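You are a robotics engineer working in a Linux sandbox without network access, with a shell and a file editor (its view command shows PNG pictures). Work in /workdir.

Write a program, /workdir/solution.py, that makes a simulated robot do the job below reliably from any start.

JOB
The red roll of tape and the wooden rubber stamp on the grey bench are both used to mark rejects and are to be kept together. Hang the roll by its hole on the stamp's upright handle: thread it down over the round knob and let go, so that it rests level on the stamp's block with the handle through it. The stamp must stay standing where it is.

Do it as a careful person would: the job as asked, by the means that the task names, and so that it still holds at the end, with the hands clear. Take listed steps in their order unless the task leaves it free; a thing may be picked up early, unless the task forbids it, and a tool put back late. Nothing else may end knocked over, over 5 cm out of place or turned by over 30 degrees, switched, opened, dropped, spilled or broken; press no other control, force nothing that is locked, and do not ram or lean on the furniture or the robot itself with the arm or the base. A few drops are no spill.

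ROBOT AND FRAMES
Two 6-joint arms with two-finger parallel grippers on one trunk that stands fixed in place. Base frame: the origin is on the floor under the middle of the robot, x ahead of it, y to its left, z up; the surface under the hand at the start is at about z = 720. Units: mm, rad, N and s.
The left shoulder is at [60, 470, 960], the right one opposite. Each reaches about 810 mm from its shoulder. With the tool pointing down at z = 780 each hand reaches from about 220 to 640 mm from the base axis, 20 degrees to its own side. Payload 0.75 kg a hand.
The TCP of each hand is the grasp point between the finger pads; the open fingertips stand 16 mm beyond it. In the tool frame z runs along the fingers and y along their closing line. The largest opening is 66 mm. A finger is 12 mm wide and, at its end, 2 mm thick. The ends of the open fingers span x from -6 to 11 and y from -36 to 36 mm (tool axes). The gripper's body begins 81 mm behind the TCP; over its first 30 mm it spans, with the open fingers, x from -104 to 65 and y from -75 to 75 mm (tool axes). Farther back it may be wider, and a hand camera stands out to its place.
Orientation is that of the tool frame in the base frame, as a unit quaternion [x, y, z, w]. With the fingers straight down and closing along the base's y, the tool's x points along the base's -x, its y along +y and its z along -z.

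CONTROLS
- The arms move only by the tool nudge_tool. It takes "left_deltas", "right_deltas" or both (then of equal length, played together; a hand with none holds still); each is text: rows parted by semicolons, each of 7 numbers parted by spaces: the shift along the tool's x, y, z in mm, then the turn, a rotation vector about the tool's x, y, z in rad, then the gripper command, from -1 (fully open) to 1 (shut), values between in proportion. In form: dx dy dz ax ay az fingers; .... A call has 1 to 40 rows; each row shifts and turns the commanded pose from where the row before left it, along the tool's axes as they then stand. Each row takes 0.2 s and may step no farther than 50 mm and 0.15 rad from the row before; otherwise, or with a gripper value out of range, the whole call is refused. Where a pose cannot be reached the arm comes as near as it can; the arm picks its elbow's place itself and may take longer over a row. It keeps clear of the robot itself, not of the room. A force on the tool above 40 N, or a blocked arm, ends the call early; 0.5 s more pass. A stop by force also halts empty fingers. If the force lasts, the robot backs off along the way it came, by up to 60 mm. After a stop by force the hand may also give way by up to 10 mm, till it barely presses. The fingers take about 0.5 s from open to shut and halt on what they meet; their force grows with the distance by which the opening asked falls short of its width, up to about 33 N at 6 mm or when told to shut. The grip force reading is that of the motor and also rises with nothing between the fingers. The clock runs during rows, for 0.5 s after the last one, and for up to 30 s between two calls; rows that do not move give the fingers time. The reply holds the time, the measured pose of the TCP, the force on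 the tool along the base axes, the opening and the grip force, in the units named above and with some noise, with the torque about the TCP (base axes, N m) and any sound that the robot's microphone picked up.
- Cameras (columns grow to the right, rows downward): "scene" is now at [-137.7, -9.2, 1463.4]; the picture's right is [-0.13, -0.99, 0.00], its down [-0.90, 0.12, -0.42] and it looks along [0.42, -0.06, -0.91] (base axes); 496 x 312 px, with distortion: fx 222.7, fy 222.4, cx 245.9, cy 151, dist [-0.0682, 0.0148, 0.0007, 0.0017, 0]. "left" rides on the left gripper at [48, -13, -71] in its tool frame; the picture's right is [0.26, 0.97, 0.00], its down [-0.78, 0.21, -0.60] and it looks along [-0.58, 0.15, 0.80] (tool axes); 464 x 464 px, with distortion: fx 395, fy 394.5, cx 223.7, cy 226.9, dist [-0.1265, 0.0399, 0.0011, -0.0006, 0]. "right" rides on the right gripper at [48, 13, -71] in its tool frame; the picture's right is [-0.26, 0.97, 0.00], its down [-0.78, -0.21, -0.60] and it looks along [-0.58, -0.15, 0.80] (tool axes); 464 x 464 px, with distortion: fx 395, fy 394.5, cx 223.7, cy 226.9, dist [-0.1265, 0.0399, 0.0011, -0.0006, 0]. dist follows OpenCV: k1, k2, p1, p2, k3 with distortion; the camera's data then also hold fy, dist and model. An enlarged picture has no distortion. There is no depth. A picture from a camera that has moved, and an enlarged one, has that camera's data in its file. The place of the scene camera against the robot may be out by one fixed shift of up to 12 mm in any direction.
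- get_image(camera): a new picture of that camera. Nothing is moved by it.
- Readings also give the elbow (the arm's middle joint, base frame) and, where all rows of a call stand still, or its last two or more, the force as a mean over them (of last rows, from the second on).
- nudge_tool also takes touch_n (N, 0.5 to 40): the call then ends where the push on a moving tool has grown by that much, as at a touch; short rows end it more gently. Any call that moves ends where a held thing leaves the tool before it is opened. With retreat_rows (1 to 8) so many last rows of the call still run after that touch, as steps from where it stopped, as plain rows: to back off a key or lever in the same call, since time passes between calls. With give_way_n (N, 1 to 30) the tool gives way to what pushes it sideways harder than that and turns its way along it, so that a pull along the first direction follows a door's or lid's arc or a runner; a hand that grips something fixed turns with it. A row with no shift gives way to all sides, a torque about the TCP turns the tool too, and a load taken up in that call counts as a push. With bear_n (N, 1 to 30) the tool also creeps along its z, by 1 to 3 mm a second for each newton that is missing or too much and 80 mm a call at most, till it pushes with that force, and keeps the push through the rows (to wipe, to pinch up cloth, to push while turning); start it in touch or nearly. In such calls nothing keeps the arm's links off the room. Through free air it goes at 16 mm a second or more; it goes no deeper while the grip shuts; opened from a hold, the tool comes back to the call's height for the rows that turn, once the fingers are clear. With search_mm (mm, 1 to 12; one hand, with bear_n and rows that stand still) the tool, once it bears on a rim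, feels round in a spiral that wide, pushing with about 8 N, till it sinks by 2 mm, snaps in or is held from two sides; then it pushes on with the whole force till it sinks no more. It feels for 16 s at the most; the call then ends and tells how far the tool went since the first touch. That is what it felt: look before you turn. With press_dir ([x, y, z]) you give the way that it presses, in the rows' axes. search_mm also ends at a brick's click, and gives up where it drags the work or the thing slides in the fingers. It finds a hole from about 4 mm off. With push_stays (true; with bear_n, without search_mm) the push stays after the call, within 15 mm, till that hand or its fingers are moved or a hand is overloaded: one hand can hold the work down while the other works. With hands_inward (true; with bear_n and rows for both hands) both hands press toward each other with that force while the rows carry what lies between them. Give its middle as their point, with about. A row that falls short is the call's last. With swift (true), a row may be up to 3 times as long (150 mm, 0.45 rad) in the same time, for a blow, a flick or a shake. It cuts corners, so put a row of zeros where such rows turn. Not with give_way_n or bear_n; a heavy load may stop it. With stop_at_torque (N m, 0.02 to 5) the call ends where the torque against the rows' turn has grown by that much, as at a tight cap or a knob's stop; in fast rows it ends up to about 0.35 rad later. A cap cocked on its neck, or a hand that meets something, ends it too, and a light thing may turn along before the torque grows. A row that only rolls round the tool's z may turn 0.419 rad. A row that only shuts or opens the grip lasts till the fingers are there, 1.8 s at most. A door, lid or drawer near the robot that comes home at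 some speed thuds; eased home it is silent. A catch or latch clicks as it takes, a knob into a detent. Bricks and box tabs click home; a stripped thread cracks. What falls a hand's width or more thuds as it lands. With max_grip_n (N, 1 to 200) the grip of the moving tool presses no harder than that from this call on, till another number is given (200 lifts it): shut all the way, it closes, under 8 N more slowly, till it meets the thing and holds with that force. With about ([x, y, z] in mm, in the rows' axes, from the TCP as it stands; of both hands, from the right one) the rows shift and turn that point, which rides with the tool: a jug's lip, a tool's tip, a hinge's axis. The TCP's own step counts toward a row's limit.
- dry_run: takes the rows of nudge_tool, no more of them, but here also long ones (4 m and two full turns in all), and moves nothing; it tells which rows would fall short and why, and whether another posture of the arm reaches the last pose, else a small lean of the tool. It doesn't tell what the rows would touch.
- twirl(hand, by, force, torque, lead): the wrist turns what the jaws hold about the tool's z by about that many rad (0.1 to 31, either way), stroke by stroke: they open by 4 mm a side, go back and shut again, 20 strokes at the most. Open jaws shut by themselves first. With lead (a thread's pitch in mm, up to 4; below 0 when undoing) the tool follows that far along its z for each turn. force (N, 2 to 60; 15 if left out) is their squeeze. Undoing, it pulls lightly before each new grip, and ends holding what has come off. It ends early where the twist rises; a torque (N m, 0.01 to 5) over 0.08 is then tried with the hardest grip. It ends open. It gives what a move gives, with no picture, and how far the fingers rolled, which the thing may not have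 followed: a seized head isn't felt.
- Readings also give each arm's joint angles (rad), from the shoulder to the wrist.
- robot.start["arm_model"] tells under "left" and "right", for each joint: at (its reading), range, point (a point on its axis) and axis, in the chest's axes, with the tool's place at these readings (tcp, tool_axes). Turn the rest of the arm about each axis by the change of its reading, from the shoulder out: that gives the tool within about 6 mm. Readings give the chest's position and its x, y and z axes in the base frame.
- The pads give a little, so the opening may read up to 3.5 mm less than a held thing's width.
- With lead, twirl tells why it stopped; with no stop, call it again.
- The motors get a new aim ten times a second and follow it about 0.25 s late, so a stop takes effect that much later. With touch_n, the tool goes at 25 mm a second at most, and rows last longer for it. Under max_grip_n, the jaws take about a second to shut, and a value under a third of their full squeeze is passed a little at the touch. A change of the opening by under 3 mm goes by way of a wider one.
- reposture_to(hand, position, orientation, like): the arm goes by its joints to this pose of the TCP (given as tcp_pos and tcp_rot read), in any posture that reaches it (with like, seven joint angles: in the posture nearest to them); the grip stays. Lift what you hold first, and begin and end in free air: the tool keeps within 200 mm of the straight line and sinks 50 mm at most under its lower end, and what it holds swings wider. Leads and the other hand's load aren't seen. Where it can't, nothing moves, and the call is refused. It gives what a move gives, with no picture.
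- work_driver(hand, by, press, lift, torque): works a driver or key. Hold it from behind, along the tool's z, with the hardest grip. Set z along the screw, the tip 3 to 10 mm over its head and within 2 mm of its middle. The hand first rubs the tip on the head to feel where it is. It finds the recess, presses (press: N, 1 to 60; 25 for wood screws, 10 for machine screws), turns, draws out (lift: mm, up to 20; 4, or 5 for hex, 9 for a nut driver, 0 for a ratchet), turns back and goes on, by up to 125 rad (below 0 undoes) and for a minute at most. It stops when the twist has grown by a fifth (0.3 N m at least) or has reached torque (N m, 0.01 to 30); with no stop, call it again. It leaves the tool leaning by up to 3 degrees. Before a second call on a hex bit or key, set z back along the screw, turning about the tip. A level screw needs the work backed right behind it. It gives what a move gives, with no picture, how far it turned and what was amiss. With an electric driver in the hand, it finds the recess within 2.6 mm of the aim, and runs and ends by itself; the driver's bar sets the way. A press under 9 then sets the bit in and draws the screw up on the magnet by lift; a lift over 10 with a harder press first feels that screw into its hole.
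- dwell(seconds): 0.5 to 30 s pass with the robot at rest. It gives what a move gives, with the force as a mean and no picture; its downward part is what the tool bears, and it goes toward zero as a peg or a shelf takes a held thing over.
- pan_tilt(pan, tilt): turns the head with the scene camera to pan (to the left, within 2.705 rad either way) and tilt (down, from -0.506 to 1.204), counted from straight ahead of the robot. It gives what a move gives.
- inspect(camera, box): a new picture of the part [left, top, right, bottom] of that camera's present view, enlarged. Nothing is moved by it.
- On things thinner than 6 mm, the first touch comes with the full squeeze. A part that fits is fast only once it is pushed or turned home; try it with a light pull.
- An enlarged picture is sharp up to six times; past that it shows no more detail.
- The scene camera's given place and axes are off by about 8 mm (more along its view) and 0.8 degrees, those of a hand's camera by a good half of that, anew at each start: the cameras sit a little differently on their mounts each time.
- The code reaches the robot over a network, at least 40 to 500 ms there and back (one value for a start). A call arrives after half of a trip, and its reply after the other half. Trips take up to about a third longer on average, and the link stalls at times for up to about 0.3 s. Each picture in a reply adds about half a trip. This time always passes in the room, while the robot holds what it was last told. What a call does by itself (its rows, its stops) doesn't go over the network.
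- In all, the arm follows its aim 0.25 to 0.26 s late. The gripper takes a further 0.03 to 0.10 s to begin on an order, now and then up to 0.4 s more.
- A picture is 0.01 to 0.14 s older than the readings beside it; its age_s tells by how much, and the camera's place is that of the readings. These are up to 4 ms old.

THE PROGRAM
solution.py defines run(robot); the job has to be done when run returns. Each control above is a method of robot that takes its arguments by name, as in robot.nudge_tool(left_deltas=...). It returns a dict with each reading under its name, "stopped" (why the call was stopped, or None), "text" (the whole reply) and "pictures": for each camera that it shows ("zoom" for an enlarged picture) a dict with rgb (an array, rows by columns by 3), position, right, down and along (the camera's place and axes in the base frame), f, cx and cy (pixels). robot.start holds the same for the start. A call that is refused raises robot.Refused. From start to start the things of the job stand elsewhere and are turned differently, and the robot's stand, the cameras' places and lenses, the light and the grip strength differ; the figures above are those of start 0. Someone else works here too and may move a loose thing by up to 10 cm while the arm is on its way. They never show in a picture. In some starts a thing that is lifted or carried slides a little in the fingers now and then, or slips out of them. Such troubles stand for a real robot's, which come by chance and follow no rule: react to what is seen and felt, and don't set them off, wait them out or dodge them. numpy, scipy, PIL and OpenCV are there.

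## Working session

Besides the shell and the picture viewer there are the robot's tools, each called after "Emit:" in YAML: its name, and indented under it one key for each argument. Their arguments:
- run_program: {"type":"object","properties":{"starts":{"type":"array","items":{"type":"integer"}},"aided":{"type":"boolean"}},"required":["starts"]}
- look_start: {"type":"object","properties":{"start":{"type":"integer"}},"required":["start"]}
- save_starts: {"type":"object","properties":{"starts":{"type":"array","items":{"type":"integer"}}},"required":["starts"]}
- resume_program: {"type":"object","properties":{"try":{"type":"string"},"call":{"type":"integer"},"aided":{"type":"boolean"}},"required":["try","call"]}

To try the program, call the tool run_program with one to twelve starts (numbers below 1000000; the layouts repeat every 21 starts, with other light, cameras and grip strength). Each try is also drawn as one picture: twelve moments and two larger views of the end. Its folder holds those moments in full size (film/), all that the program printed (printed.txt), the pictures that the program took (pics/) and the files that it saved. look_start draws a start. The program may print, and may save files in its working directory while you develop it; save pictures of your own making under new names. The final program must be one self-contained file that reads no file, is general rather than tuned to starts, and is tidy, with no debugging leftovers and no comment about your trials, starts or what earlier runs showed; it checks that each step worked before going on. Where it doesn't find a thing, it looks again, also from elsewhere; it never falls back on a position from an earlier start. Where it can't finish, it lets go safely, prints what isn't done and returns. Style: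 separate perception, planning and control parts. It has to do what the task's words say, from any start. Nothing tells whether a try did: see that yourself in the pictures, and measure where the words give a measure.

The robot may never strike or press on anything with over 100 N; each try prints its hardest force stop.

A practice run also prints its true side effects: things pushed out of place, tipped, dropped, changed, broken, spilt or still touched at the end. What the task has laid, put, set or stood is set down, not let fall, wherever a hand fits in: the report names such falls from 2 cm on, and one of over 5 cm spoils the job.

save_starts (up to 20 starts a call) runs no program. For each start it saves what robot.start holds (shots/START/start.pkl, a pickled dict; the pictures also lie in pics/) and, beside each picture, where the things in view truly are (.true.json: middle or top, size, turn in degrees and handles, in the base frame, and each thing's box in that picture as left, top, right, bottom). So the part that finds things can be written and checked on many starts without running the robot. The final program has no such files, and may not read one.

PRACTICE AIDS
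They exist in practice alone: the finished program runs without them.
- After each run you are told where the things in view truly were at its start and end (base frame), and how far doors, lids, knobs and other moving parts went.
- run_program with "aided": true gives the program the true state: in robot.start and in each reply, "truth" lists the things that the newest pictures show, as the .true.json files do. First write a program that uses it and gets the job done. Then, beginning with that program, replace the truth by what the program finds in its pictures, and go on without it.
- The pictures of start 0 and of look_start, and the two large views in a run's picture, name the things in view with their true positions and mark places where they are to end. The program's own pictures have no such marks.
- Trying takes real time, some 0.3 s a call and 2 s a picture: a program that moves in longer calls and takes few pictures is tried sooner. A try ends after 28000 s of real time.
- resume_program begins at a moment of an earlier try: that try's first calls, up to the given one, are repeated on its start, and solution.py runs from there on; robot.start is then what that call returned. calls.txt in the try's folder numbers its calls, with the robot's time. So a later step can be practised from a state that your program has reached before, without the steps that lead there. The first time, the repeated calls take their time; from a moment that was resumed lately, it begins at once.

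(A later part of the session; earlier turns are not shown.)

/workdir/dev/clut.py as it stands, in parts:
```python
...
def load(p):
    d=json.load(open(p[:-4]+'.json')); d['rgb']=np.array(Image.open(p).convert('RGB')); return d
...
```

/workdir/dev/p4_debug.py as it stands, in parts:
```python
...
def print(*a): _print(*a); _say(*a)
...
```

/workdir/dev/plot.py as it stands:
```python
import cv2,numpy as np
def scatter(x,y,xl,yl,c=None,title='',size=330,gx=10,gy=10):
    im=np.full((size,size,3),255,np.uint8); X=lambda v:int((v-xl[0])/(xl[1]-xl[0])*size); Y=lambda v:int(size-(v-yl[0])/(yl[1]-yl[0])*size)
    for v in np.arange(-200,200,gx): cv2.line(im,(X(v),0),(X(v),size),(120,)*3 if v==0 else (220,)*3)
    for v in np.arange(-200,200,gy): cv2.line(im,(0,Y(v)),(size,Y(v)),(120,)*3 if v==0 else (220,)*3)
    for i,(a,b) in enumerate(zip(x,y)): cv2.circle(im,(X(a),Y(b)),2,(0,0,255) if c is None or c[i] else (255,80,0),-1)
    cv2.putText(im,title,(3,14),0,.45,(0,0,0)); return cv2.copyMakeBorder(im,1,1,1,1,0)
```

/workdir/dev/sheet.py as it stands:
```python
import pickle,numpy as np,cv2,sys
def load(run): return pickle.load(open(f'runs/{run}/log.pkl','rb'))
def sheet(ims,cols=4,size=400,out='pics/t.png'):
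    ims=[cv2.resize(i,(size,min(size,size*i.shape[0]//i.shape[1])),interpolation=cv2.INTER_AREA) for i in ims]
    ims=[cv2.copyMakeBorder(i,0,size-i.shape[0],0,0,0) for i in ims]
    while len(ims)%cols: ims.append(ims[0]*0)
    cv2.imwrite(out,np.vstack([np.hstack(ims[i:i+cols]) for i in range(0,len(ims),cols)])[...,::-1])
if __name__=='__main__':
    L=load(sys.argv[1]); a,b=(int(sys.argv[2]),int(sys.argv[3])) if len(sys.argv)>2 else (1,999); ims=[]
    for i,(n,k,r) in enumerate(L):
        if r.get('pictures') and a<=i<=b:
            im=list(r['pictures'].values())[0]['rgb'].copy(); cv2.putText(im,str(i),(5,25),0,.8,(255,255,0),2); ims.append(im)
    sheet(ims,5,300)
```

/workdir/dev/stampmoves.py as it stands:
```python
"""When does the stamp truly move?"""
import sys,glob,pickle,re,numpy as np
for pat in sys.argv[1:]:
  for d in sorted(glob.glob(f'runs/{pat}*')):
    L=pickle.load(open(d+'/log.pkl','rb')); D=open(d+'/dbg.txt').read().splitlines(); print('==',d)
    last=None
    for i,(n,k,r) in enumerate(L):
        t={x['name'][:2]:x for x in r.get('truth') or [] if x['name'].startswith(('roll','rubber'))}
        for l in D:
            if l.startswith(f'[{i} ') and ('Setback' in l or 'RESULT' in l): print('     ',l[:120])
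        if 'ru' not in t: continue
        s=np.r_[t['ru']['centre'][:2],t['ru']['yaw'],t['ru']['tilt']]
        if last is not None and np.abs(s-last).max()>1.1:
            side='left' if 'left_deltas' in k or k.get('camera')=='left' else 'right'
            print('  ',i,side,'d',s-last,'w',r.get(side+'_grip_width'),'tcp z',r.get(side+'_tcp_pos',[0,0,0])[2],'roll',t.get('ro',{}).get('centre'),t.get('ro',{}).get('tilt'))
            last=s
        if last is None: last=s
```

Emit:
run_program:
  starts: [134,0,1,18,20]
  aided: true

```text
start 134: the program ran to its end; ended at 145 s after 78 calls; force stops 0; side effects: none; picture: runs/043_start134/film.png
truly, at the start (base frame, mm): roll of marking tape middle [248.0, -205.0, 729.0], turned -162.0 degrees; rubber stamp middle [333.0, 123.0, 759.0], turned 61.0 degrees; lid middle [543.0, 210.0, 930.0], turned -70.0 degrees; small white cup middle [443.0, 50.0, 759.0], turned -90.0 degrees; water bottle middle [543.0, 210.0, 826.0], turned -70.0 degrees; battery pack middle [483.0, -50.0, 731.0], turned -80.0 degrees; test button middle [492.0, -340.0, 772.0], slid to -0.0 (shut 0.0, open 4.0); circuit board middle [443.0, -170.0, 729.0], turned -86.0 degrees; flash button middle [492.0, -390.0, 772.0], slid to -0.0 (shut 0.0, open 4.0); battery pack middle [613.0, 15.0, 731.0], turned -95.0 degrees; hex key middle [518.0, -210.0, 722.0], turned -85.0 degrees; aluminium plate middle [433.0, 320.0, 721.0], turned -96.0 degrees; aluminium plate middle [533.0, 340.0, 721.0], turned -82.0 degrees; tester lid middle [628.0, -420.0, 800.0], turned to -0.0 degrees (shut 0.0, open 100.0); circuit board middle [683.0, 100.0, 729.0], turned 3.0 degrees; tester lid clamp middle [571.0, -518.0, 817.0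], turned to 90.0 degrees (shut 0.0, open 90.0)
truly, at the end (base frame, mm): roll of marking tape middle [335.0, 134.0, 746.0], turned 100.0 degrees; rubber stamp middle [338.0, 130.0, 759.0], turned 66.0 degrees; flash button middle [492.0, -390.0, 772.0], slid to -0.0 (shut 0.0, open 4.0); test button middle [492.0, -340.0, 772.0], slid to -0.0 (shut 0.0, open 4.0); lid middle [543.0, 210.0, 930.0], turned -70.0 degrees; aluminium plate middle [433.0, 320.0, 721.0], turned -96.0 degrees; inspect button middle [550.0, 470.0, 787.0], slid to -0.0 (shut 0.0, open 4.0); water bottle middle [543.0, 210.0, 826.0], turned -70.0 degrees; tester lid clamp middle [571.0, -518.0, 817.0], turned to 90.0 degrees (shut 0.0, open 90.0); aluminium plate middle [533.0, 340.0, 721.0], turned -82.0 degrees; circuit board middle [443.0, -170.0, 729.0], turned -86.0 degrees; engrave button middle [550.0, 550.0, 787.0], slid to -0.0 (shut 0.0, open 4.0); tester lid middle [628.0, -420.0, 800.0], turned to -0.0 degrees (shut 0.0, open 100.0); hex key middle [518.0, -210.0, 722.0], turned -85.0 degrees; reset button middle [630.0, 445.0, 787.0], slid to -0.0 (shut 0.0, open 4.0); sprung pin bed middle [630.0, -420.0, 768.0], slid to -0.0 (shut 0.0, open 1.0)
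truly, parts that move: test button slides from 0 (shut) to 4 (open) mm: -0 at the start, -0 to -0 on the way, -0 at the end; flash button slides from 0 (shut) to 4 (open) mm: -0 at the start, -0 to -0 on the way, -0 at the end; tester lid turns from 0 (shut) to 100 (open) degrees: -0 at the start, -0 to -0 on the way, -0 at the end; tester lid clamp turns from 0 (shut) to 90 (open) degrees: 90 at the start, 90 to 90 on the way, 90 at the end; inspect button slides from 0 (shut) to 4 (open) mm: -0 at the start, -0 to -0 on the way, -0 at the end; kitchen scale tare button slides from 0 (shut) to 2 (open) mm: -0 at the start, -0 to -0 on the way, -0 at the end; sprung pin bed slides from 0 (shut) to 1 (open) mm: -0 at the start, -0 to -0 on the way, -0 at the end; engrave button slides from 0 (shut) to 4 (open) mm: -0 at the start, -0 to -0 on the way, -0 at the end
Setback: the roll has moved.
Done: the roll rests level on the stamp's block, with the handle through it.

start 0: the program ran to its end; ended at 219 s after 150 calls; force stops 0; side effects: none; picture: runs/043_start0/film.png
truly, at the start (base frame, mm): roll of marking tape middle [341.0, -238.0, 729.0], turned 152.0 degrees; rubber stamp middle [367.0, 25.0, 759.0], turned 157.0 degrees; test button middle [492.0, -390.0, 772.0], slid to -0.0 (shut 0.0, open 4.0); circuit board middle [517.0, -220.0, 729.0], turned -86.0 degrees; lid middle [617.0, 160.0, 930.0], turned -70.0 degrees; flash button middle [492.0, -440.0, 772.0], slid to -0.0 (shut 0.0, open 4.0); small white cup middle [517.0, 0.0, 759.0], turned -90.0 degrees; hex key middle [592.0, -260.0, 722.0], turned -85.0 degrees; battery pack middle [557.0, -100.0, 731.0], turned -80.0 degrees; water bottle middle [617.0, 160.0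, 826.0], turned -70.0 degrees; tester lid middle [628.0, -470.0, 800.0], turned to -0.0 degrees (shut 0.0, open 100.0)
truly, at the end (base frame, mm): roll of marking tape middle [362.0, 33.0, 746.0], turned 100.0 degrees; rubber stamp middle [360.0, 33.0, 759.0], turned 156.0 degrees; test button middle [492.0, -390.0, 772.0], slid to -0.0 (shut 0.0, open 4.0); flash button middle [492.0, -440.0, 772.0], slid to -0.0 (shut 0.0, open 4.0); inspect button middle [550.0, 420.0, 787.0], slid to -0.0 (shut 0.0, open 4.0); aluminium plate middle [507.0, 270.0, 721.0], turned -96.0 degrees; tester lid clamp middle [571.0, -568.0, 817.0], turned to 90.0 degrees (shut 0.0, open 90.0); circuit board middle [517.0, -220.0, 729.0], turned -86.0 degrees; reset button middle [630.0, 395.0, 787.0], slid to -0.0 (shut 0.0, open 4.0); lid middle [617.0, 160.0, 930.0], turned -70.0 degrees; main switch middle [550.0, 600.0, 791.0], turned to 0.0 degrees (shut 0.0, open 90.0); tester lid middle [628.0, -470.0, 800.0], turned to -0.0 degrees (shut 0.0, open 100.0); hex key middle [592.0, -260.0, 722.0], turned -85.0 degrees; sprung pin bed middle [630.0, -470.0, 768.0], slid to -0.0 (shut 0.0, open 1.0); aluminium plate middle [607.0, 290.0, 721.0], turned -82.0 degrees; water bottle middle [617.0, 160.0, 826.0], turned -70.0 degrees
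truly, parts that move: test button slides from 0 (shut) to 4 (open) mm: -0 at the start, -0 to -0 on the way, -0 at the end; flash button slides from 0 (shut) to 4 (open) mm: -0 at the start, -0 to -0 on the way, -0 at the end; tester lid turns from 0 (shut) to 100 (open) degrees: -0 at the start, -0 to -0 on the way, -0 at the end; inspect button slides from 0 (shut) to 4 (open) mm: -0 at the start, -0 to -0 on the way, -0 at the end; engrave button slides from 0 (shut) to 4 (open) mm: -0 at the start, -0 to -0 on the way, -0 at the end; main switch turns from 0 (shut) to 90 (open) degrees: 0 at the start, 0 to 0 on the way, 0 at the end; tester lid clamp turns from 0 (shut) to 90 (open) degrees: 90 at the start, 90 to 90 on the way, 90 at the end; sprung pin bed slides from 0 (shut) to 1 (open) mm: -0 at the start, -0 to -0 on the way, -0 at the end
Setback: the roll does not rest level on the block.
Done: the roll rests level on the stamp's block, with the handle through it.

start 1: the program ran to its end; ended at 227 s after 143 calls; force stops 0; side effects: none; picture: runs/043_start1/film.png
truly, at the start (base frame, mm): roll of marking tape middle [326.0, -140.0, 729.0], turned -144.0 degrees; rubber stamp middle [314.0, -1.0, 759.0], turned -106.0 degrees; test button middle [492.0, -340.0, 772.0], slid to -0.0 (shut 0.0, open 4.0); flash button middle [492.0, -390.0, 772.0], slid to -0.0 (shut 0.0, open 4.0); circuit board middle [514.0, -170.0, 729.0], turned -86.0 degrees; tester lid clamp middle [571.0, -518.0, 817.0], turned to 90.0 degrees (shut 0.0, open 90.0); tester lid middle [628.0, -420.0, 800.0], turned to -0.0 degrees (shut 0.0, open 100.0); small white cup middle [514.0, 50.0, 759.0], turned -90.0 degrees; lid middle [614.0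, 210.0, 930.0], turned -70.0 degrees; hex key middle [589.0, -210.0, 722.0], turned -85.0 degrees; sprung pin bed middle [630.0, -420.0, 768.0], slid to -0.0 (shut 0.0, open 1.0); battery pack middle [554.0, -50.0, 731.0], turned -80.0 degrees; water bottle middle [614.0, 210.0, 826.0], turned -70.0 degrees
truly, at the end (base frame, mm): roll of marking tape middle [312.0, 4.0, 746.0], turned 113.0 degrees; rubber stamp middle [311.0, 2.0, 759.0], turned -103.0 degrees; flash button middle [492.0, -390.0, 772.0], slid to -0.0 (shut 0.0, open 4.0); test button middle [492.0, -340.0, 772.0], slid to -0.0 (shut 0.0, open 4.0); inspect button middle [550.0, 470.0, 787.0], slid to -0.0 (shut 0.0, open 4.0); tester lid clamp middle [571.0, -518.0, 817.0], turned to 90.0 degrees (shut 0.0, open 90.0); aluminium plate middle [504.0, 320.0, 721.0], turned -96.0 degrees; lid middle [614.0, 210.0, 930.0], turned -70.0 degrees; engrave button middle [550.0, 550.0, 787.0], slid to -0.0 (shut 0.0, open 4.0); tester lid middle [628.0, -420.0, 800.0], turned to -0.0 degrees (shut 0.0, open 100.0); reset button middle [630.0, 445.0, 787.0], slid to -0.0 (shut 0.0, open 4.0); circuit board middle [514.0, -170.0, 729.0], turned -86.0 degrees; sprung pin bed middle [630.0, -420.0, 768.0], slid to -0.0 (shut 0.0, open 1.0); water bottle middle [614.0, 210.0, 826.0], turned -70.0 degrees; aluminium plate middle [604.0, 340.0, 721.0], turned -82.0 degrees; hex key middle [589.0, -210.0, 722.0], turned -85.0 degrees
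truly, parts that move: test button slides from 0 (shut) to 4 (open) mm: -0 at the start, -0 to -0 on the way, -0 at the end; flash button slides from 0 (shut) to 4 (open) mm: -0 at the start, -0 to -0 on the way, -0 at the end; tester lid clamp turns from 0 (shut) to 90 (open) degrees: 90 at the start, 90 to 90 on the way, 90 at the end; tester lid turns from 0 (shut) to 100 (open) degrees: -0 at the start, -0 to -0 on the way, -0 at the end; sprung pin bed slides from 0 (shut) to 1 (open) mm: -0 at the start, -0 to -0 on the way, -0 at the end; inspect button slides from 0 (shut) to 4 (open) mm: -0 at the start, -0 to -0 on the way, -0 at the end; engrave button slides from 0 (shut) to 4 (open) mm: -0 at the start, -0 to -0 on the way, -0 at the end; reset button slides from 0 (shut) to 4 (open) mm: -0 at the start, -0 to -0 on the way, -0 at the end
Setback: the roll does not rest level on the block.
Done: the roll rests level on the stamp's block, with the handle through it.

start 18: the program ran to its end; ended at 220 s after 169 calls; force stops 0; side effects: none; picture: runs/043_start18/film.png
truly, at the start (base frame, mm): roll of marking tape middle [299.0, -46.0, 729.0], turned 136.0 degrees; rubber stamp middle [436.0, 6.0, 759.0], turned -93.0 degrees; small white cup middle [480.0, 100.0, 759.0], turned -90.0 degrees; test button middle [542.0, -290.0, 772.0], slid to -0.0 (shut 0.0, open 4.0); lid middle [580.0, 260.0, 930.0], turned -70.0 degrees; flash button middle [542.0, -340.0, 772.0], slid to -0.0 (shut 0.0, open 4.0); circuit board middle [480.0, -120.0, 729.0], turned -86.0 degrees; battery pack middle [520.0, 0.0, 731.0], turned -80.0 degrees; water bottle middle [580.0, 260.0, 826.0], turned -70.0 degrees; hex key middle [555.0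, -160.0, 722.0], turned -85.0 degrees; tester lid clamp middle [621.0, -468.0, 817.0], turned to 90.0 degrees (shut 0.0, open 90.0); tester lid middle [678.0, -370.0, 800.0], turned to -0.0 degrees (shut 0.0, open 100.0); aluminium plate middle [470.0, 370.0, 721.0], turned -96.0 degrees; sprung pin bed middle [680.0, -370.0, 768.0], slid to -0.0 (shut 0.0, open 1.0); battery pack middle [650.0, 65.0, 731.0], turned -95.0 degrees
truly, at the end (base frame, mm): roll of marking tape middle [431.0, 6.0, 746.0], turned 174.0 degrees; rubber stamp middle [434.0, 2.0, 759.0], turned -95.0 degrees; lid middle [580.0, 260.0, 930.0], turned -70.0 degrees; aluminium plate middle [470.0, 370.0, 721.0], turned -96.0 degrees; flash button middle [542.0, -340.0, 772.0], slid to -0.0 (shut 0.0, open 4.0); test button middle [542.0, -290.0, 772.0], slid to -0.0 (shut 0.0, open 4.0); water bottle middle [580.0, 260.0, 826.0], turned -70.0 degrees; tester lid clamp middle [621.0, -468.0, 817.0], turned to 90.0 degrees (shut 0.0, open 90.0); aluminium plate middle [570.0, 390.0, 721.0], turned -82.0 degrees; small white cup middle [480.0, 100.0, 759.0], turned -90.0 degrees; circuit board middle [480.0, -120.0, 729.0], turned -86.0 degrees; tester lid middle [678.0, -370.0, 800.0], turned to -0.0 degrees (shut 0.0, open 100.0); hex key middle [555.0, -160.0, 722.0], turned -85.0 degrees; engrave button middle [600.0, 600.0, 787.0], slid to -0.0 (shut 0.0, open 4.0); sprung pin bed middle [680.0, -370.0, 768.0], slid to -0.0 (shut 0.0, open 1.0); reset button middle [680.0, 495.0, 787.0], slid to -0.0 (shut 0.0, open 4.0)
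truly, parts that move: test button slides from 0 (shut) to 4 (open) mm: -0 at the start, -0 to -0 on the way, -0 at the end; flash button slides from 0 (shut) to 4 (open) mm: -0 at the start, -0 to -0 on the way, -0 at the end; tester lid clamp turns from 0 (shut) to 90 (open) degrees: 90 at the start, 90 to 90 on the way, 90 at the end; tester lid turns from 0 (shut) to 100 (open) degrees: -0 at the start, -0 to -0 on the way, -0 at the end; sprung pin bed slides from 0 (shut) to 1 (open) mm: -0 at the start, -0 to -0 on the way, -0 at the end; engrave button slides from 0 (shut) to 4 (open) mm: -0 at the start, -0 to -0 on the way, -0 at the end; reset button slides from 0 (shut) to 4 (open) mm: -0 at the start, -0 to -0 on the way, -0 at the end; kitchen scale tare button slides from 0 (shut) to 2 (open) mm: -0 at the start, -0 to -0 on the way, -0 at the end
Setback: the roll has moved.
Setback: the roll does not rest level on the block.
Setback: the roll has slid too far in the fingers.
Done: the roll rests level on the stamp's block, with the handle through it.

start 20: the program ran to its end; ended at 141 s after 106 calls; force stops 0; side effects: none; picture: runs/043_start20/film.png
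truly, at the start (base frame, mm): roll of marking tape middle [295.0, -200.0, 729.0], turned -67.0 degrees; rubber stamp middle [416.0, 88.0, 759.0], turned -73.0 degrees; test button middle [542.0, -340.0, 772.0], slid to -0.0 (shut 0.0, open 4.0); small white cup middle [493.0, 50.0, 759.0], turned -90.0 degrees; lid middle [593.0, 210.0, 930.0], turned -70.0 degrees; flash button middle [542.0, -390.0, 772.0], slid to -0.0 (shut 0.0, open 4.0); circuit board middle [493.0, -170.0, 729.0], turned -86.0 degrees; hex key middle [568.0, -210.0, 722.0], turned -85.0 degrees; battery pack middle [533.0, -50.0, 731.0], turned -80.0 degrees; water bottle middle [593.0, 210.0, 826.0], turned -70.0 degrees; tester lid middle [678.0, -420.0, 800.0], turned to -0.0 degrees (shut 0.0, open 100.0); tester lid clamp middle [621.0, -518.0, 817.0], turned to 90.0 degrees (shut 0.0, open 90.0); sprung pin bed middle [680.0, -420.0, 768.0], slid to -0.0 (shut 0.0, open 1.0); aluminium plate middle [483.0, 320.0, 721.0], turned -96.0 degrees; battery pack middle [663.0, 15.0, 731.0], turned -95.0 degrees
truly, at the end (base frame, mm): roll of marking tape middle [414.0, 81.0, 746.0], turned -75.0 degrees; rubber stamp middle [419.0, 87.0, 759.0], turned -79.0 degrees; flash button middle [542.0, -390.0, 772.0], slid to -0.0 (shut 0.0, open 4.0); test button middle [542.0, -340.0, 772.0], slid to -0.0 (shut 0.0, open 4.0); lid middle [593.0, 210.0, 930.0], turned -70.0 degrees; aluminium plate middle [483.0, 320.0, 721.0], turned -96.0 degrees; inspect button middle [600.0, 470.0, 787.0], slid to -0.0 (shut 0.0, open 4.0); water bottle middle [593.0, 210.0, 826.0], turned -70.0 degrees; tester lid clamp middle [621.0, -518.0, 817.0], turned to 90.0 degrees (shut 0.0, open 90.0);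 circuit board middle [493.0, -170.0, 729.0], turned -86.0 degrees; aluminium plate middle [583.0, 340.0, 721.0], turned -82.0 degrees; hex key middle [568.0, -210.0, 722.0], turned -85.0 degrees; tester lid middle [678.0, -420.0, 800.0], turned to -0.0 degrees (shut 0.0, open 100.0); reset button middle [680.0, 445.0, 787.0], slid to -0.0 (shut 0.0, open 4.0); sprung pin bed middle [680.0, -420.0, 768.0], slid to -0.0 (shut 0.0, open 1.0); small white cup middle [493.0, 50.0, 759.0], turned -90.0 degrees
truly, parts that move: test button slides from 0 (shut) to 4 (open) mm: -0 at the start, -0 to -0 on the way, -0 at the end; flash button slides from 0 (shut) to 4 (open) mm: -0 at the start, -0 to -0 on the way, -0 at the end; tester lid turns from 0 (shut) to 100 (open) degrees: -0 at the start, -0 to -0 on the way, -0 at the end; tester lid clamp turns from 0 (shut) to 90 (open) degrees: 90 at the start, 90 to 90 on the way, 90 at the end; sprung pin bed slides from 0 (shut) to 1 (open) mm: -0 at the start, -0 to -0 on the way, -0 at the end; inspect button slides from 0 (shut) to 4 (open) mm: -0 at the start, -0 to -0 on the way, -0 at the end; engrave button slides from 0 (shut) to 4 (open) mm: -0 at the start, -0 to -0 on the way, -0 at the end; reset button slides from 0 (shut) to 4 (open) mm: -0 at the start, -0 to -0 on the way, -0 at the end
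Setback: the roll does not rest level on the block.
Done: the roll rests level on the stamp's block, with the handle through it.
```

```bash
cd /workdir && python3 dev/stampmoves.py 043 | grep -v "RESULT.*tilt 16"
```

```text
== runs/043_start0
   43 right d [-2.  3.  0.  0.] w 16.9 tcp z 756.1 roll [375.0, 23.0, 739.0] 16
      [53 76s] Setback: the roll does not rest level on the block.
   78 right d [-1. -1. -2.  0.] w 11.4 tcp z 748.7 roll [376.0, 20.0, 744.0] 23
   79 right d [ 0. -2.  1.  4.] w 11.4 tcp z 756.2 roll [374.0, 19.0, 752.0] 23
   80 right d [-4.  8.  0. -3.] w 11.4 tcp z 764.4 roll [364.0, 28.0, 760.0] 23
      [149 215s] RESULT [2.4 0.6 6.2] 1.2 T rel[-1.8 -0.8  9. ] tilt 0 st[360.0, 33.0, 759.0] 0
== runs/043_start1
      [53 82s] Setback: the roll does not rest level on the block.
   77 left d [ 2.  1. -7. 10.] w 11.9 tcp z 742.7 roll [321.0, 11.0, 748.0] 27
   78 left d [-1.  2. 11. -3.] w 11.9 tcp z 750.9 roll [320.0, 11.0, 756.0] 27
   79 left d [-3.  0. -1. -7.] w 11.9 tcp z 765.5 roll [314.0, -2.0, 771.0] 27
      [142 223s] RESULT [ 4.6 -0.4  5.5] 0.4 T rel[-2.2  0.5  9. ] tilt 0 st[311.0, 2.0, 759.0] 0
== runs/043_start134
      [22 42s] Setback: the roll has moved.
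   69 right d [5. 7. 5. 0.] w 17.1 tcp z 760.1 roll [335.0, 134.0, 746.0] 0
      [77 140s] RESULT [2.5 2.7 6.1] 1.3 T rel[2.4 4.4 9. ] tilt 0 st[338.0, 130.0, 759.0] 0
== runs/043_start18
      [17 32s] Setback: the roll has moved.
   66 left d [ 2. -4. -2.  0.] w 17.1 tcp z 751.7 roll [438.0, 13.0, 740.0] 16
      [76 104s] Setback: the roll does not rest level on the block.
   96 left d [-2.  3.  3.  2.] w 11.2 tcp z 749.7 roll [433.0, 17.0, 745.0] 25
   97 left d [-3.  0. -1.  3.] w 11.2 tcp z 756.8 roll [432.0, 16.0, 752.0] 25
   98 left d [ 2. -3. -3. -5.] w 11.1 tcp z 766.8 roll [437.0, 0.0, 762.0] 25
      [105 139s] Setback: the roll has slid too far in the fingers.
      [168 215s] RESULT [-4.9 -2.5  5.6] 1.0 T rel[-3.7 -3.3  9. ] tilt 0 st[434.0, 2.0, 759.0] 0
== runs/043_start20
      [53 73s] Setback: the roll does not rest level on the block.
   73 right d [ 3. -3. -8.  2.] w 11.2 tcp z 752.3 roll [416.0, 73.0, 748.0] 25
   74 right d [-2. -2.  0.  2.] w 11.2 tcp z 756.6 roll [415.0, 72.0, 752.0] 24
   75 right d [ 1.  3.  1. -4.] w 11.2 tcp z 772.4 roll [418.0, 91.0, 764.0] 21
      [105 136s] RESULT [ 5.7 -5.2  5.8] 0.6 T rel[ 4.9 -6.1  9. ] tilt 0 st[419.0, 87.0, 759.0] 0
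```

```bash
cd /workdir && python3 dev/budget.py 042 043; sed -n '/^\[73 /,$p' runs/043_start20/dbg.txt | grep -v "track roll" | cut -c1-200 | head -50
```

```text
042_start0 l bear  87 est [0.9 3.4] h 14 true [-1.1  2.6] after [-1.5  1.7] slide [-0.4 -0.9] st 0.0 0
042_start1 r bear  57 est [-1.3  4.1] h 21 true [-1.2  2.9] after [-3.   0.8] slide [-1.9 -2.1] st 0.0 0
042_start13 r bear  61 est [8.8 3.6] h 22 true [5.7 2.9] after [4.  1.5] slide [-1.7 -1.4] st 0.0 0
042_start134 l bear  76 est [-0.6  4.7] h 22 true [-0.4  3.6] after [-1.2  4.1] slide [-0.9  0.5] st 0.0 0
042_start18 l bear  52 est [-0.2  2.7] h 20 true [ 2.3 -3.8] after [2.7 3.3] slide [0.4 7.1] st 7.0 6
042_start20 r bear  78 est [-1.4  1.4] h 20 true [-1.2  0.8] after [-1.  -0.2] slide [ 0.2 -1. ] st 0.0 0
043_start0 l bear  89 est [0.5 1.9] h 16 true [-1.8  0.8] after [-1.8  0.8] slide [ 0. -0.] st 0.0 0
043_start1 r bear  73 est [-0.1  1. ] h 20 true [-1.  -0.2] after [-2.2  0.5] slide [-1.2  0.7] st 1.0 0
043_start134 r bear  17 est [-8.3  0.3] h 23 true [-7.1  1.6] after [-2.   4.6] slide [5.  2.9] st 7.0 0
043_start18 l bear  89 est [-0.7  2.7] h 19 true [-1.7  3.2] after [-3.7  3.4] slide [-2.   0.2] st 1.0 0
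043_start20 r bear  77 est [-0.2  2.2] h 18 true [0.6 2.1] after [5. 6.] slide [4.4 3.8] st 1.0 0
mean [68.8 -0.2  2.5 -0.6  1.5 -0.4  2.4] sd [20.3  3.7  1.3  2.9  2.   2.8  1.9]
est-true [0.4 1. ] [1.6 1.9] slide [0.2 0.9] [2.3 2.6]
```

```bash
cd /workdir && grep -v "track roll" runs/043_start20/dbg.txt | tail -32 | cut -c1-210; echo; grep -v "track roll" runs/042_start18/dbg.txt | tail -36 | cut -c1-210
```

```text
[82 108s]    grip [ 2.5 33.2 15.9] [ 5.5 -0.8] w 11.1 Troll [420.0, 85.0, 842.0] 19 REL [  1.4   1.4 105.4] err [3.1 2.9 0.4] lean 19.8 st [418.0, 86.0, 759.0] 0
[82 108s] track stamp [419.   86.  737.9] ax[-0.9 -0.6] m0.96 o0.92 s0.38 sd0.4/0.2 
[83 110s] move right [384.9  67.1 833.8] err [-0.5 -0.5  0.8] b [  1 -13   2   8  -7  -1] T 
[84 110s]    grip [ 2.5 33.2 15.9] [ 5.5 -0.8] w 11.1 Troll [417.0, 87.0, 828.0] 20 REL [ 1.   2.5 92.7] err [-0.3  1.9  1.7] lean 20.1 st [418.0, 86.0, 759.0] 0
[84 110s] track stamp [417.8  85.4 738.5] ax[0.2 0. ] m0.98 o0.94 s0.49 sd0.4/0.2 
[85 112s] move right [383.7  66.5 822.4] err [-0.7 -0.1 -0. ] b [ -1 -14   5  10 -14  -4] T 
[86 112s]    grip [ 2.5 33.2 15.9] [ 5.5 -0.8] w 11.1 Troll [415.0, 86.0, 815.0] 20 REL [ 1.4  2.9 79.8] err [0.2 0.1 1.8] lean 19.9 st [418.0, 86.0, 759.0] 0
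[86 112s] track stamp [418.4  85.4 737.5] ax[ 0.2 -0.1] m0.80 o0.90 s0.54 sd0.3/0.2 
[87 114s] move right [384.3  66.5 805.4] err [-0.8  0.7 -0.6] b [ -3 -16   6  11 -14  -5] T [([415.0, 87.0, 798.0], 20), ([418.0, 86.0, 759.0], 0)]
[88 114s]    grip [ 2.5 33.2 15.9] [ 5.5 -0.8] w 11.1 Troll [415.0, 87.0, 798.0] 20 REL [ 2.2  2.4 63.1] err [0.2 0.  2.1] lean 19.9 st [418.0, 86.0, 759.0] 0
[88 114s] track stamp [418.2  84.8 738.3] ax[-0.2 -0.3] m0.69 o0.93 s0.60 sd0.4/0.2 
[89 117s] move right [384.1  65.9 795. ] err [0.1 1.1 0.9] b [ -4 -17  12  14 -16  -9] T [([416.0, 87.0, 789.0], 20), ([418.0, 86.0, 759.0], 0)]
[90 117s]    grip [ 2.5 33.2 15.9] [ 5.4 -0.8] w 11.1 Troll [416.0, 87.0, 789.0] 20 REL [ 2.1  1.5 53.4] err [0.4 0.  1.4] lean 20.0 st [418.0, 86.0, 759.0] 0
[90 117s] track stamp [418.5  84.4 738.6] ax[0.3 0.1] m0.87 o0.97 s0.66 sd0.4/0.3 
[91 119s] move right [384.4  65.5 784.2] err [-0.5  0.5  0.5] b [ -4 -17  14  13 -18  -9] T [([415.0, 86.0, 778.0], 20), ([418.0, 86.0, 759.0], 0)]
[92 119s]    grip [ 2.5 33.2 15.9] [ 5.4 -0.8] w 11.1 Troll [415.0, 86.0, 778.0] 20 REL [ 1.9  2.3 42. ] err [ 0.8 -0.4  1. ] lean 20.0 st [418.0, 86.0, 759.0] 0
[92 119s] still True 0.94
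[93 120s] move right [384.4  65.5 773.1] err [ 0.2 -0.5 -0.8] b [ -4 -18  14  12 -19  -6] T [([416.0, 85.0, 765.0], 19), ([418.0, 86.0, 759.0], 0)]
[94 120s]    grip [ 2.5 33.2 15.9] [ 5.4 -0.8] w 11.1 Troll [416.0, 85.0, 765.0] 19 REL [ 0.8  2.1 29.3] err [ 0.9 -0.1  1.3] lean 19.9 st [418.0, 86.0, 759.0] 0
[94 120s] still True 0.94
[95 122s] move right [384.4  65.5 762. ] err [ 0.2 -0.8  0.1] b [ -3 -17  14  10 -20  -3] T [([416.0, 85.0, 755.0], 19), ([418.0, 86.0, 759.0], 0)]
[96 122s]    grip [ 2.5 33.3 15.9] [ 5.4 -0.8] w 11.1 Troll [416.0, 85.0, 755.0] 19 REL [ 0.7  2.1 19.3] err [ 0.8 -0.1  1.3] lean 19.9 st [418.0, 86.0, 759.0] 0
[96 122s] still True 0.94
[99 128s] move right [382.8  63.  771.1] err [-0.6 -4.  -6.3] b [  0 -17  -7  10  -5  -1] T [([414.0, 81.0, 746.0], 0), ([419.0, 87.0, 759.0], 0)]
[100 130s] move right [380.4  61.1 788.9] err [ 1.2 -0.1  0.9] b [  0 -16  -8  16  -2  -7] T [([414.0, 81.0, 746.0], 0), ([419.0, 87.0, 759.0], 0)]
[101 132s] move right [376.5  57.8 818.4] err [0.  2.1 1.5] b [ -3 -16  -5  21   2 -13] T 
[102 134s] move right [376.5  59.9 860. ] err [-1.   0.4 -1.9] b [ -3 -18  -5  16   4 -12] T 
[104 136s] move right [386.7  85.1 850. ] err [0.1 1.1 5.9] b [ -2 -12   1  11  -2  -6] T 
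[105 136s] track stamp [416.5  87.4 742.8] ax[-0.1 -0.4] m0.97 o0.97 s0.80 sd0.6/0.3 
[105 136s] RESULT [ 5.7 -5.2  5.8] 0.6 T rel[ 4.9 -6.1  9. ] tilt 0 st[419.0, 87.0, 759.0] 0
[105 136s] Done: the roll rests level on the stamp's block, with the handle through it.
[106 141s] move right [ 329.8 -376.1  990. ] err [-3.3  2.7  7.6] b [-3 17 -2 -6 -5 -4] T 

[170 238s]    grip [  5.1 -33.2   9.9] [-27.5  -0. ] w 12.7 Troll [443.0, 13.0, 810.0] 18 REL [-2.1  2.3 80.5] err [-2.3  5.1  7.5] lean 20.0 st [441.0, 15.0, 759.0] 0
[170 238s] track stamp [440.9   3.2 734.3] ax[-0.   0.1] m0.67 o0.85 s0.19 sd0.4/0.3 
[171 241s] move left [413.   26.5 837.4] err [-1.  -2.6 -4. ] b [ -3 -16  -5   3   7 -10] T 
[172 241s]    grip [  5.1 -33.2   9.9] [-27.5   0. ] w 12.7 Troll [443.0, 15.0, 831.0] 18 REL [ -3.2   1.  100.6] err [-4.8  2.3  6.6] lean 20.1 st [441.0, 15.0, 759.0] 0
[172 241s] track stamp [440.2  -1.6 732.9] ax[0.1 0. ] m0.72 o0.93 s0.20 sd0.8/0.3 
[173 242s] move left [412.3  21.7 824.1] err [1.  0.8 5. ] b [-2 -6 -6 -2  4 -4] T 
[174 242s]    grip [  5.  -33.2   9.9] [-27.5   0. ] w 12.7 Troll [445.0, 14.0, 827.0] 18 REL [ 0.3  2.  97.8] err [-2.   5.4  7.8] lean 20.2 st [441.0, 15.0, 759.0] 0
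[174 242s] track stamp [440.2  -1.3 733. ] ax[ 0.1 -0. ] m0.74 o0.95 s0.22 sd0.9/0.3 
[175 244s] move left [412.3  22.  812.1] err [ 2.1 -0.6  2.2] b [ 0 -6 -1  3  3 -2] T [([446.0, 13.0, 812.0], 19), ([441.0, 15.0, 759.0], 0)]
[176 244s]    grip [  5.  -33.2   9.9] [-27.5   0. ] w 12.7 Troll [446.0, 13.0, 812.0] 19 REL [ 0.3  0.4 82.6] err [-2.2  5.2  7.6] lean 20.2 st [441.0, 15.0, 759.0] 0
[176 244s] track stamp [441.2   0.4 731.6] ax[-0.   0.2] m0.74 o0.88 s0.20 sd0.7/0.3 
[177 246s] move left [413.3  23.7 794.8] err [-1.6  1.2 -1.9] b [ 0 -9  0 -1 -5  0] T [([444.0, 17.0, 791.0], 18), ([441.0, 15.0, 759.0], 0)]
[178 246s]    grip [  5.  -33.2   9.9] [-27.5   0. ] w 12.7 Troll [444.0, 17.0, 791.0] 18 REL [-1.1  4.2 62.4] err [-4.7  4.7  8.4] lean 19.5 st [441.0, 15.0, 759.0] 0
[178 246s] track stamp [440.8   3.  736. ] ax[ 0.2 -0.2] m0.75 o0.91 s0.29 sd0.3/0.3 
[179 248s] move left [412.9  26.4 789. ] err [-0.1 -0.6 -1.2] b [  1 -11   1  -6  -1   6] T [([445.0, 18.0, 786.0], 18), ([441.0, 15.0, 759.0], 0)]
[180 248s]    grip [  5.  -33.2   9.8] [-27.5   0. ] w 12.7 Troll [445.0, 18.0, 786.0] 18 REL [-1.3  1.9 52.8] err [-6.3  2.2  3.8] lean 19.8 st [441.0, 15.0, 759.0] 0
[180 248s] track stamp [440.4   2.7 736.7] ax[ 0.  -0.1] m0.79 o0.90 s0.32 sd0.3/0.3 
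[181 250s] move left [412.5  26.  779.6] err [1.4 0.7 1.8] b [ 3 -8  2 -5 -4  7] T [([446.0, 19.0, 780.0], 19), ([441.0, 15.0, 759.0], 0)]
[182 250s]    grip [  5.  -33.2   9.8] [-27.5   0. ] w 12.7 Troll [446.0, 19.0, 780.0] 19 REL [ 0.9  1.8 46.3] err [-5.5  2.   3.3] lean 20.2 st [441.0, 15.0, 759.0] 0
[182 250s] track stamp None [440.8   2.4 736.2] ax[ 0.  -0.1] m0.58 o0.86 s0.32 sd0.3/0.3
[182 250s] still True 0.87
[183 252s] move left [412.5  26.  769.5] err [-0.5 -0.1  0. ] b [ 2 -9  2 -4 -6  1] T [([445.0, 18.0, 768.0], 19), ([441.0, 15.0, 759.0], 0)]
[184 252s]    grip [  5.  -33.2   9.8] [-27.5   0.1] w 12.7 Troll [445.0, 18.0, 768.0] 19 REL [-1.1  2.2 34.3] err [-6.1  2.6  3.3] lean 20.1 st [441.0, 15.0, 759.0] 0
[184 252s] still True 0.84
[185 254s] move left [412.5  26.  759.3] err [-0.3 -0.6 -0.8] b [ 2 -9  0 -1  0  1] T [([445.0, 17.0, 757.0], 18), ([441.0, 15.0, 759.0], 0)]
[186 254s]    grip [  5.  -33.2   9.8] [-27.5   0.1] w 12.7 Troll [445.0, 17.0, 757.0] 18 REL [-1.8  2.  23.4] err [-6.2  3.1  3.4] lean 20.0 st [441.0, 15.0, 759.0] 0
[186 254s] still True 0.85
[189 258s] move left [409.   23.4 769.9] err [ 0.6  1.1 -2.9] b [  3 -16   1   5   0  -7] T [([443.0, 13.0, 747.0], 6), ([446.0, 10.0, 759.0], 0)]
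[190 260s] move left [404.1  22.3 787.2] err [-0.5 -0.2 -1.1] b [  2 -16  -2   5   5 -10] T [([443.0, 13.0, 747.0], 6), ([446.0, 10.0, 759.0], 0)]
[191 262s] move left [396.   20.4 816. ] err [-0.2 -1.2 -0.1] b [  1 -18   1   5   6  -8] T 
[192 264s] move left [395.8  19.2 860. ] err [-1.   0.7  2.6] b [  1 -15   4   4  -6  -4] T 
[194 268s] move left [356.9 -51.2 850. ] err [ 0.  -1.   0.7] b [ 0 -8 -8  8  8 -8] T 
[195 268s] track stamp [439.4 -11.5 737.5] ax[-0.4  3.7] m0.84 o0.90 s0.61 sd0.5/0.4 
[195 268s] RESULT [3.9 1.5 9.7] 4.7 T rel[-2.6 -3.4 10. ] tilt 6 st[446.0, 10.0, 759.0] 0
[195 268s] Done: the roll rests level on the stamp's block, with the handle through it.
[196 272s] move left [330.1 376.  990. ] err [-1.5 -2.   2.2] b [  4   4 -13 -11  13  10] T 
```

```bash
cd /workdir && cat > dev/release.py <<'E'
"""Per release: the roll's true place and the TCP's shift, call by call, in (along, across, z) of the stamp, hand side positive."""
import sys,glob,pickle,re,numpy as np
np.set_printoptions(precision=1,suppress=True,linewidth=220)
from scipy.spatial.transform import Rotation as Ro
A=[]
for pat in sys.argv[1:]:
  for d in sorted(glob.glob(f'runs/{pat}*')):
    try: L=pickle.load(open(d+'/log.pkl','rb')); D=open(d+'/dbg.txt').read().splitlines()
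    except Exception: continue
    rel=[l for l in D if 'REL' in l and 'nan' not in l]
    if not rel: continue
    i=int(re.match(r'\[(\d+)',rel[-1]).group(1))
    def T(j):
        t={x['name'][:2]:x for x in L[j][2].get('truth') or [] if x['name'].startswith(('roll','rubber'))}
        return t if len(t)==2 else None
    if i+5>=len(L) or not all(T(i+k) for k in range(5)): continue
    side=L[i][1]['camera']; a=T(i)
    R=Ro.from_euler('z',a['ru']['yaw'],degrees=True).as_matrix()
    o=R.T@Ro.from_quat(L[i-1][2][side+'_tcp_rot']).as_matrix()[:,1]*(1 if side=='left' else -1)
    s=np.array([np.sign(o[0]) or 1,np.sign(o[1]),1])
    P=[R.T@(np.array(T(i+k)['ro']['centre'])-a['ru']['centre']+[0,0,22])*s for k in range(5)]
    H=[R.T@(np.array(L[i+k][2][side+'_tcp_pos'])-L[i-1][2][side+'_tcp_pos'])*s for k in range(1,5)]
    print(d[5:].replace('_start','_'),side[0],'roll',P[0].round(),*[(P[k]-P[k-1])[:2].round()+0 for k in range(1,5)],'| tcp',*H[1:])
    A.append(np.r_[np.diff(np.array(P)[:,:2],axis=0).ravel(),np.ravel(H[1:])])
A=np.array(A); print(A.mean(0)); print(A.std(0))
E
python3 dev/release.py 018 019 020 021 030 041 042 043
```

```text
018_12 r roll [ 2.  4. 17.] [-1. -2.] [0. 0.] [-1. -1.] [0. 0.] | tcp [-0.2 -1.2  0.3] [-0.1 -1.8 13.5] [ 0.2  3.3 30.2]
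018_21 r roll [-2.  4. 15.] [-1. -2.] [0. 0.] [0. 0.] [0. 0.] | tcp [ 0.  -1.8  0.7] [-0.3 -2.  13.5] [ 1.6  4.  29.7]
018_22 r roll [ 1.  5. 19.] [ 2. -2.] [0. 0.] [0. 0.] [0. 0.] | tcp [ 0.8  0.1 -3. ] [1.1 0.5 5.2] [ 2.   4.9 24.6]
018_23 l roll [-0.  3. 15.] [-3. -1.] [0. 0.] [0. 0.] [0. 0.] | tcp [ 0.3 -0.1  0. ] [ 1.4  1.3 11.8] [-4.1  4.8 29.1]
018_24 l roll [ 1.  5. 15.] [ 1. -1.] [-1. -1.] [0. 0.] [0. 0.] | tcp [ 0.7  0.3 -0.7] [0.5 1.9 9.4] [ 1.   3.  29.3]
018_25 l roll [ 0.  2. 21.] [-1.  1.] [0. 0.] [0. 0.] [0. 0.] | tcp [1.4 0.9 1.8] [0.3 2.4 8.9] [ 0.9  6.6 32. ]
018_26 l roll [ 1.  4. 14.] [0. 1.] [-1.  0.] [0. 0.] [0. 0.] | tcp [-0.9  1.2 -0.7] [-0.8  4.4 10.5] [-0.4  4.9 27.2]
018_27 l roll [ 0.  1. 15.] [0. 0.] [0. 0.] [0. 0.] [0. 0.] | tcp [-0.4 -0.5 -1.6] [-1.   1.3  8.3] [-2.1  2.9 26.9]
019_28 r roll [ 0.  4. 14.] [-1. -1.] [ 0. -1.] [0. 0.] [0. 0.] | tcp [ 0.1 -1.6  0.5] [ 1.  -0.5  9.4] [ 1.4  0.7 31.1]
019_30 l roll [ 3.  6. 13.] [ 0. -1.] [0. 0.] [0. 0.] [0. 0.] | tcp [-0.7 -0.5 -0.1] [-1.   1.5 10.4] [-0.8  4.  29.7]
019_32 l roll [ 1.  3. 15.] [1. 0.] [0. 0.] [0. 0.] [0. 0.] | tcp [ 1.2  0.3 -0.7] [2.1 1.5 8.5] [ 1.1  5.8 29.3]
019_33 r roll [ 2.  2. 15.] [ 0. -1.] [1. 1.] [0. 0.] [0. 0.] | tcp [ 0.  -1.3 -1.6] [0.4 0.2 8.9] [ 1.7  3.5 27.6]
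020_29 l roll [-0.  1. 15.] [1. 0.] [0. 0.] [ 0. -1.] [0. 0.] | tcp [-0.   0.2  0.1] [-0.1 -0.6  6. ] [ 0.4  5.3 30.8]
020_34 l roll [-1.  6. 13.] [1. 0.] [0. 0.] [0. 0.] [0. 0.] | tcp [ 0.2 -0.3  0. ] [ 0.9  0.7 11.6] [ 1.   2.9 30.2]
021_35 r roll [-0.  4. 16.] [ 1. -1.] [0. 0.] [0. 0.] [0. 0.] | tcp [1.3 0.3 0.2] [1.4 2.2 8.1] [ 1.   5.2 29.8]
021_36 l roll [ 1.  4. 18.] [0. 1.] [0. 0.] [0. 0.] [0. 0.] | tcp [-0.3  2.1 -1. ] [-0.2  3.4  6. ] [ 0.4  7.1 28.2]
021_37 l roll [ 0.  1. 14.] [1. 0.] [-1. -1.] [0. 0.] [0. 0.] | tcp [-0.1 -0.4 -0.2] [1.1 0.4 9.4] [ 1.1  5.1 30.6]
021_38 l roll [-1.  4. 18.] [ 2. -1.] [ 0. -1.] [0. 0.] [0. 0.] | tcp [ 0.6  0.9 -1.4] [1.5 3.8 9. ] [ 1.9  5.7 25.3]
021_39 l roll [-0.  1. 15.] [-1. -1.] [0. 0.] [0. 0.] [0. 0.] | tcp [-1.3 -0.3 -0.5] [0.3 2.3 6.7] [-1.1  5.1 28.2]
021_40 r roll [-1.  0. 16.] [ 3. -2.] [0. 0.] [0. 0.] [0. 0.] | tcp [ 2.  -0.7 -0.4] [0.8 1.6 7.5] [ 1.5  4.1 29.7]
021_41 r roll [ 1.  1. 16.] [-1.  0.] [ 0. -1.] [1. 1.] [0. 0.] | tcp [-0.4 -1.5 -2.5] [2.1 1.6 0.1] [ 1.9  3.3 28.3]
021_42 r roll [-0.  3. 15.] [ 0. -1.] [0. 0.] [0. 0.] [0. 0.] | tcp [ 0.9 -0.9  0.2] [ 0.7  0.7 12.3] [ 1.6  4.9 29.4]
021_43 r roll [-1.  2. 21.] [-1. -1.] [0. 0.] [0. 0.] [0. 0.] | tcp [-0.8  0.7  0. ] [1.8 2.4 4.7] [-2.5  8.1 33.9]
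021_44 l roll [-0.  3. 14.] [0. 0.] [0. 0.] [0. 0.] [0. 0.] | tcp [0.1 0.  0.1] [ 0.6  0.9 10.8] [-0.7  5.4 30.3]
021_45 l roll [ 1.  3. 15.] [ 0. -1.] [ 1. -1.] [0. 0.] [0. 0.] | tcp [ 1.  -0.3 -2.1] [0.2 1.7 8.6] [ 1.1  5.5 28. ]
021_46 l roll [ 1.  3. 16.] [0. 0.] [0. 0.] [0. 0.] [0. 0.] | tcp [-0.4 -0.  -0.2] [-3.  -0.5  7. ] [ 0.   4.  30.9]
030_110 r roll [-2.  1. 20.] [-1.  0.] [0. 0.] [0. 0.] [0. 0.] | tcp [ 0.3 -0.1  0.1] [ 1.4 -0.3 10.5] [ 6.   3.8 27.6]
030_116 l roll [ 2.  3. 14.] [ 2. -1.] [0. 0.] [0. 0.] [0. 0.] | tcp [ 1.6 -1.3 -0.5] [ 1.9 -0.6  9.4] [ 0.9  4.3 28.4]
041_125 r roll [ 2.  3. 17.] [ 0. -1.] [0. 0.] [0. 0.] [0. 0.] | tcp [-0.4 -0.1  0. ] [-0.1  2.   6.6] [-1.6  2.9 33.3]
041_134 l roll [ 1.  4. 15.] [0. 0.] [ 0. -1.] [0. 0.] [0. 0.] | tcp [-0.4 -0.1 -0.3] [1.5 1.6 8.3] [ 0.4  5.3 30. ]
041_138 r roll [-0.  6. 17.] [ 0. -2.] [-1. -1.] [1. 1.] [0. 0.] | tcp [-0.7  0.1 -0.4] [-0.4  0.3 12. ] [-0.7  4.9 30.4]
042_0 l roll [-1.  3. 14.] [ 0. -1.] [0. 0.] [0. 0.] [0. 0.] | tcp [-2.  -0.5 -0.3] [-2.7  0.1 10.3] [-2.2  4.7 29.5]
042_1 r roll [-1.  3. 21.] [-2. -2.] [0. 0.] [0. 0.] [0. 0.] | tcp [ 0.9 -0.3 -2.4] [2.  1.5 6.8] [ 6.   1.8 24.5]
042_13 r roll [ 6.  3. 22.] [-2. -1.] [0. 0.] [0. 0.] [0. 0.] | tcp [-2.6 -0.5 -0.3] [-0.5  1.2  6.5] [-1.8  5.4 28.4]
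042_134 l roll [-0.  4. 22.] [-2.  1.] [1. 0.] [0. 0.] [0. 0.] | tcp [-0.5  2.1 -0.3] [-1.6  5.6 10.5] [ 0.3  7.8 29.1]
042_18 l roll [ 2. -4. 20.] [-4.  2.] [0. 0.] [0. 0.] [0. 0.] | tcp [-1.2 -0.1 -0.1] [-1.1  2.5  8.5] [-4.   8.3 27.6]
042_20 r roll [-1.  1. 20.] [ 0. -1.] [0. 0.] [0. 0.] [0. 0.] | tcp [-0.9 -0.6  0.2] [-0.1  2.1  7.5] [ 1.1  3.1 29.8]
043_0 l roll [-2.  1. 16.] [ 0. -1.] [0. 1.] [0. 0.] [0. 0.] | tcp [ 0.6  0.5 -1.2] [0.5 2.8 8.4] [ 1.5  5.5 27.5]
043_1 r roll [-1. -0. 20.] [-2.  0.] [1. 0.] [0. 0.] [0. 0.] | tcp [-0.3  0.3 -0.5] [0.4 0.4 8.5] [ 0.8  5.1 27.4]
043_134 r roll [-7.  2. 23.] [-2.  2.] [0. 0.] [0. 0.] [0. 0.] | tcp [-0.1  0.5  0.1] [ 1.5 -1.   8.8] [ 5.1  2.4 29.4]
043_18 l roll [-2.  3. 19.] [-2.  0.] [0. 1.] [0. 0.] [0. 0.] | tcp [-0.7  0.1 -2.1] [-3.3  4.1  3.1] [-2.3  5.5 26.6]
043_20 r roll [ 1.  2. 18.] [-1.  0.] [ 0. -1.] [4. 4.] [0. 0.] | tcp [ 0.4  0.3 -2.8] [5.2 3.4 2.7] [ 3.1  3.6 27.7]
[-0.3 -0.5  0.  -0.1  0.1  0.1  0.   0.  -0.  -0.1 -0.6  0.4  1.4  8.4  0.5  4.6 29. ]
[1.3 1.  0.3 0.5 0.7 0.7 0.  0.  0.9 0.8 1.  1.5 1.6 2.7 2.2 1.6 1.9]
```

```bash
cd /workdir && cat dev/leads.py; echo ----; head -c 2500 dev/fitplay.py
```

```text
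import sys; sys.path.insert(0,'dev')
from sheet import load
from final import *
np.set_printoptions(precision=1, suppress=True, linewidth=200)
def leads(run,side):
    L=load(run); st=L[0][2]; K=Kinematics(st,side)
    rd=lambda r:Pose(np.array(r[side+'_tcp_pos']),Rotation.from_quat(r[side+'_tcp_rot']).as_matrix())
    aim=rd(st); q0=K.inverse(aim,K.at); out=[]
    for i,(n,k,r) in enumerate(L):
        if n=='nudge_tool' and side+'_deltas' in k:
            rows=np.array([[float(v) for v in x.split()] for x in k[side+'_deltas'].split(';')])
            for w in rows: aim=aim@Pose(w[:3],turn(w[3:6]))
            j=np.array(r[side+'_joint angles'])[K.JOINTS]
            q=K.inverse(rd(r),j); a=K.inverse(aim,q)
            out.append((i,len(rows),q,q-q0,a-q,r[side+'_contact_force'],q-j)); q0=q
    return out
if __name__=='__main__':
    for i,n,q,d,l,f,e in leads(sys.argv[1],sys.argv[2]):
        if int(sys.argv[3])<=i<=int(sys.argv[4]): print(i,n,'dq',np.round(d*1e3).astype(int),'lead',l*1e3,f)
----
import sys; sys.path.insert(0,'dev')
from leads import *
from plot import *
D=[]
for a in sys.argv[1:]:
    run,side,hi=a.split(':'); o=[x for x in leads(run,side) if x[0]<=int(hi)]
    for p,c in zip(o,o[1:]): D.append((c[1],c[3],c[4],p[4],p[3]))
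n=np.array([d[0] for d in D]); dq,l,pl,pdq=[np.array([d[k] for d in D])*1e3 for k in (1,2,3,4)]
s=np.abs(dq).max(1)<130
top=[scatter(np.arcsinh(dq[:,j]/3),l[:,j],(-7,7),(-40,30),s,f'lead vs asinh(dq/3) j{j}',300,1) for j in range(6)]
bot=[scatter((dq+l-pl)[s,j],dq[s,j],(-50,50) if j==1 else (-30,30),(-30,30),pdq[s,j]>0,'dq vs daim',300) for j in range(6)]
cv2.imwrite('pics/t.png',np.vstack([np.hstack(top),np.hstack(bot)]))
```

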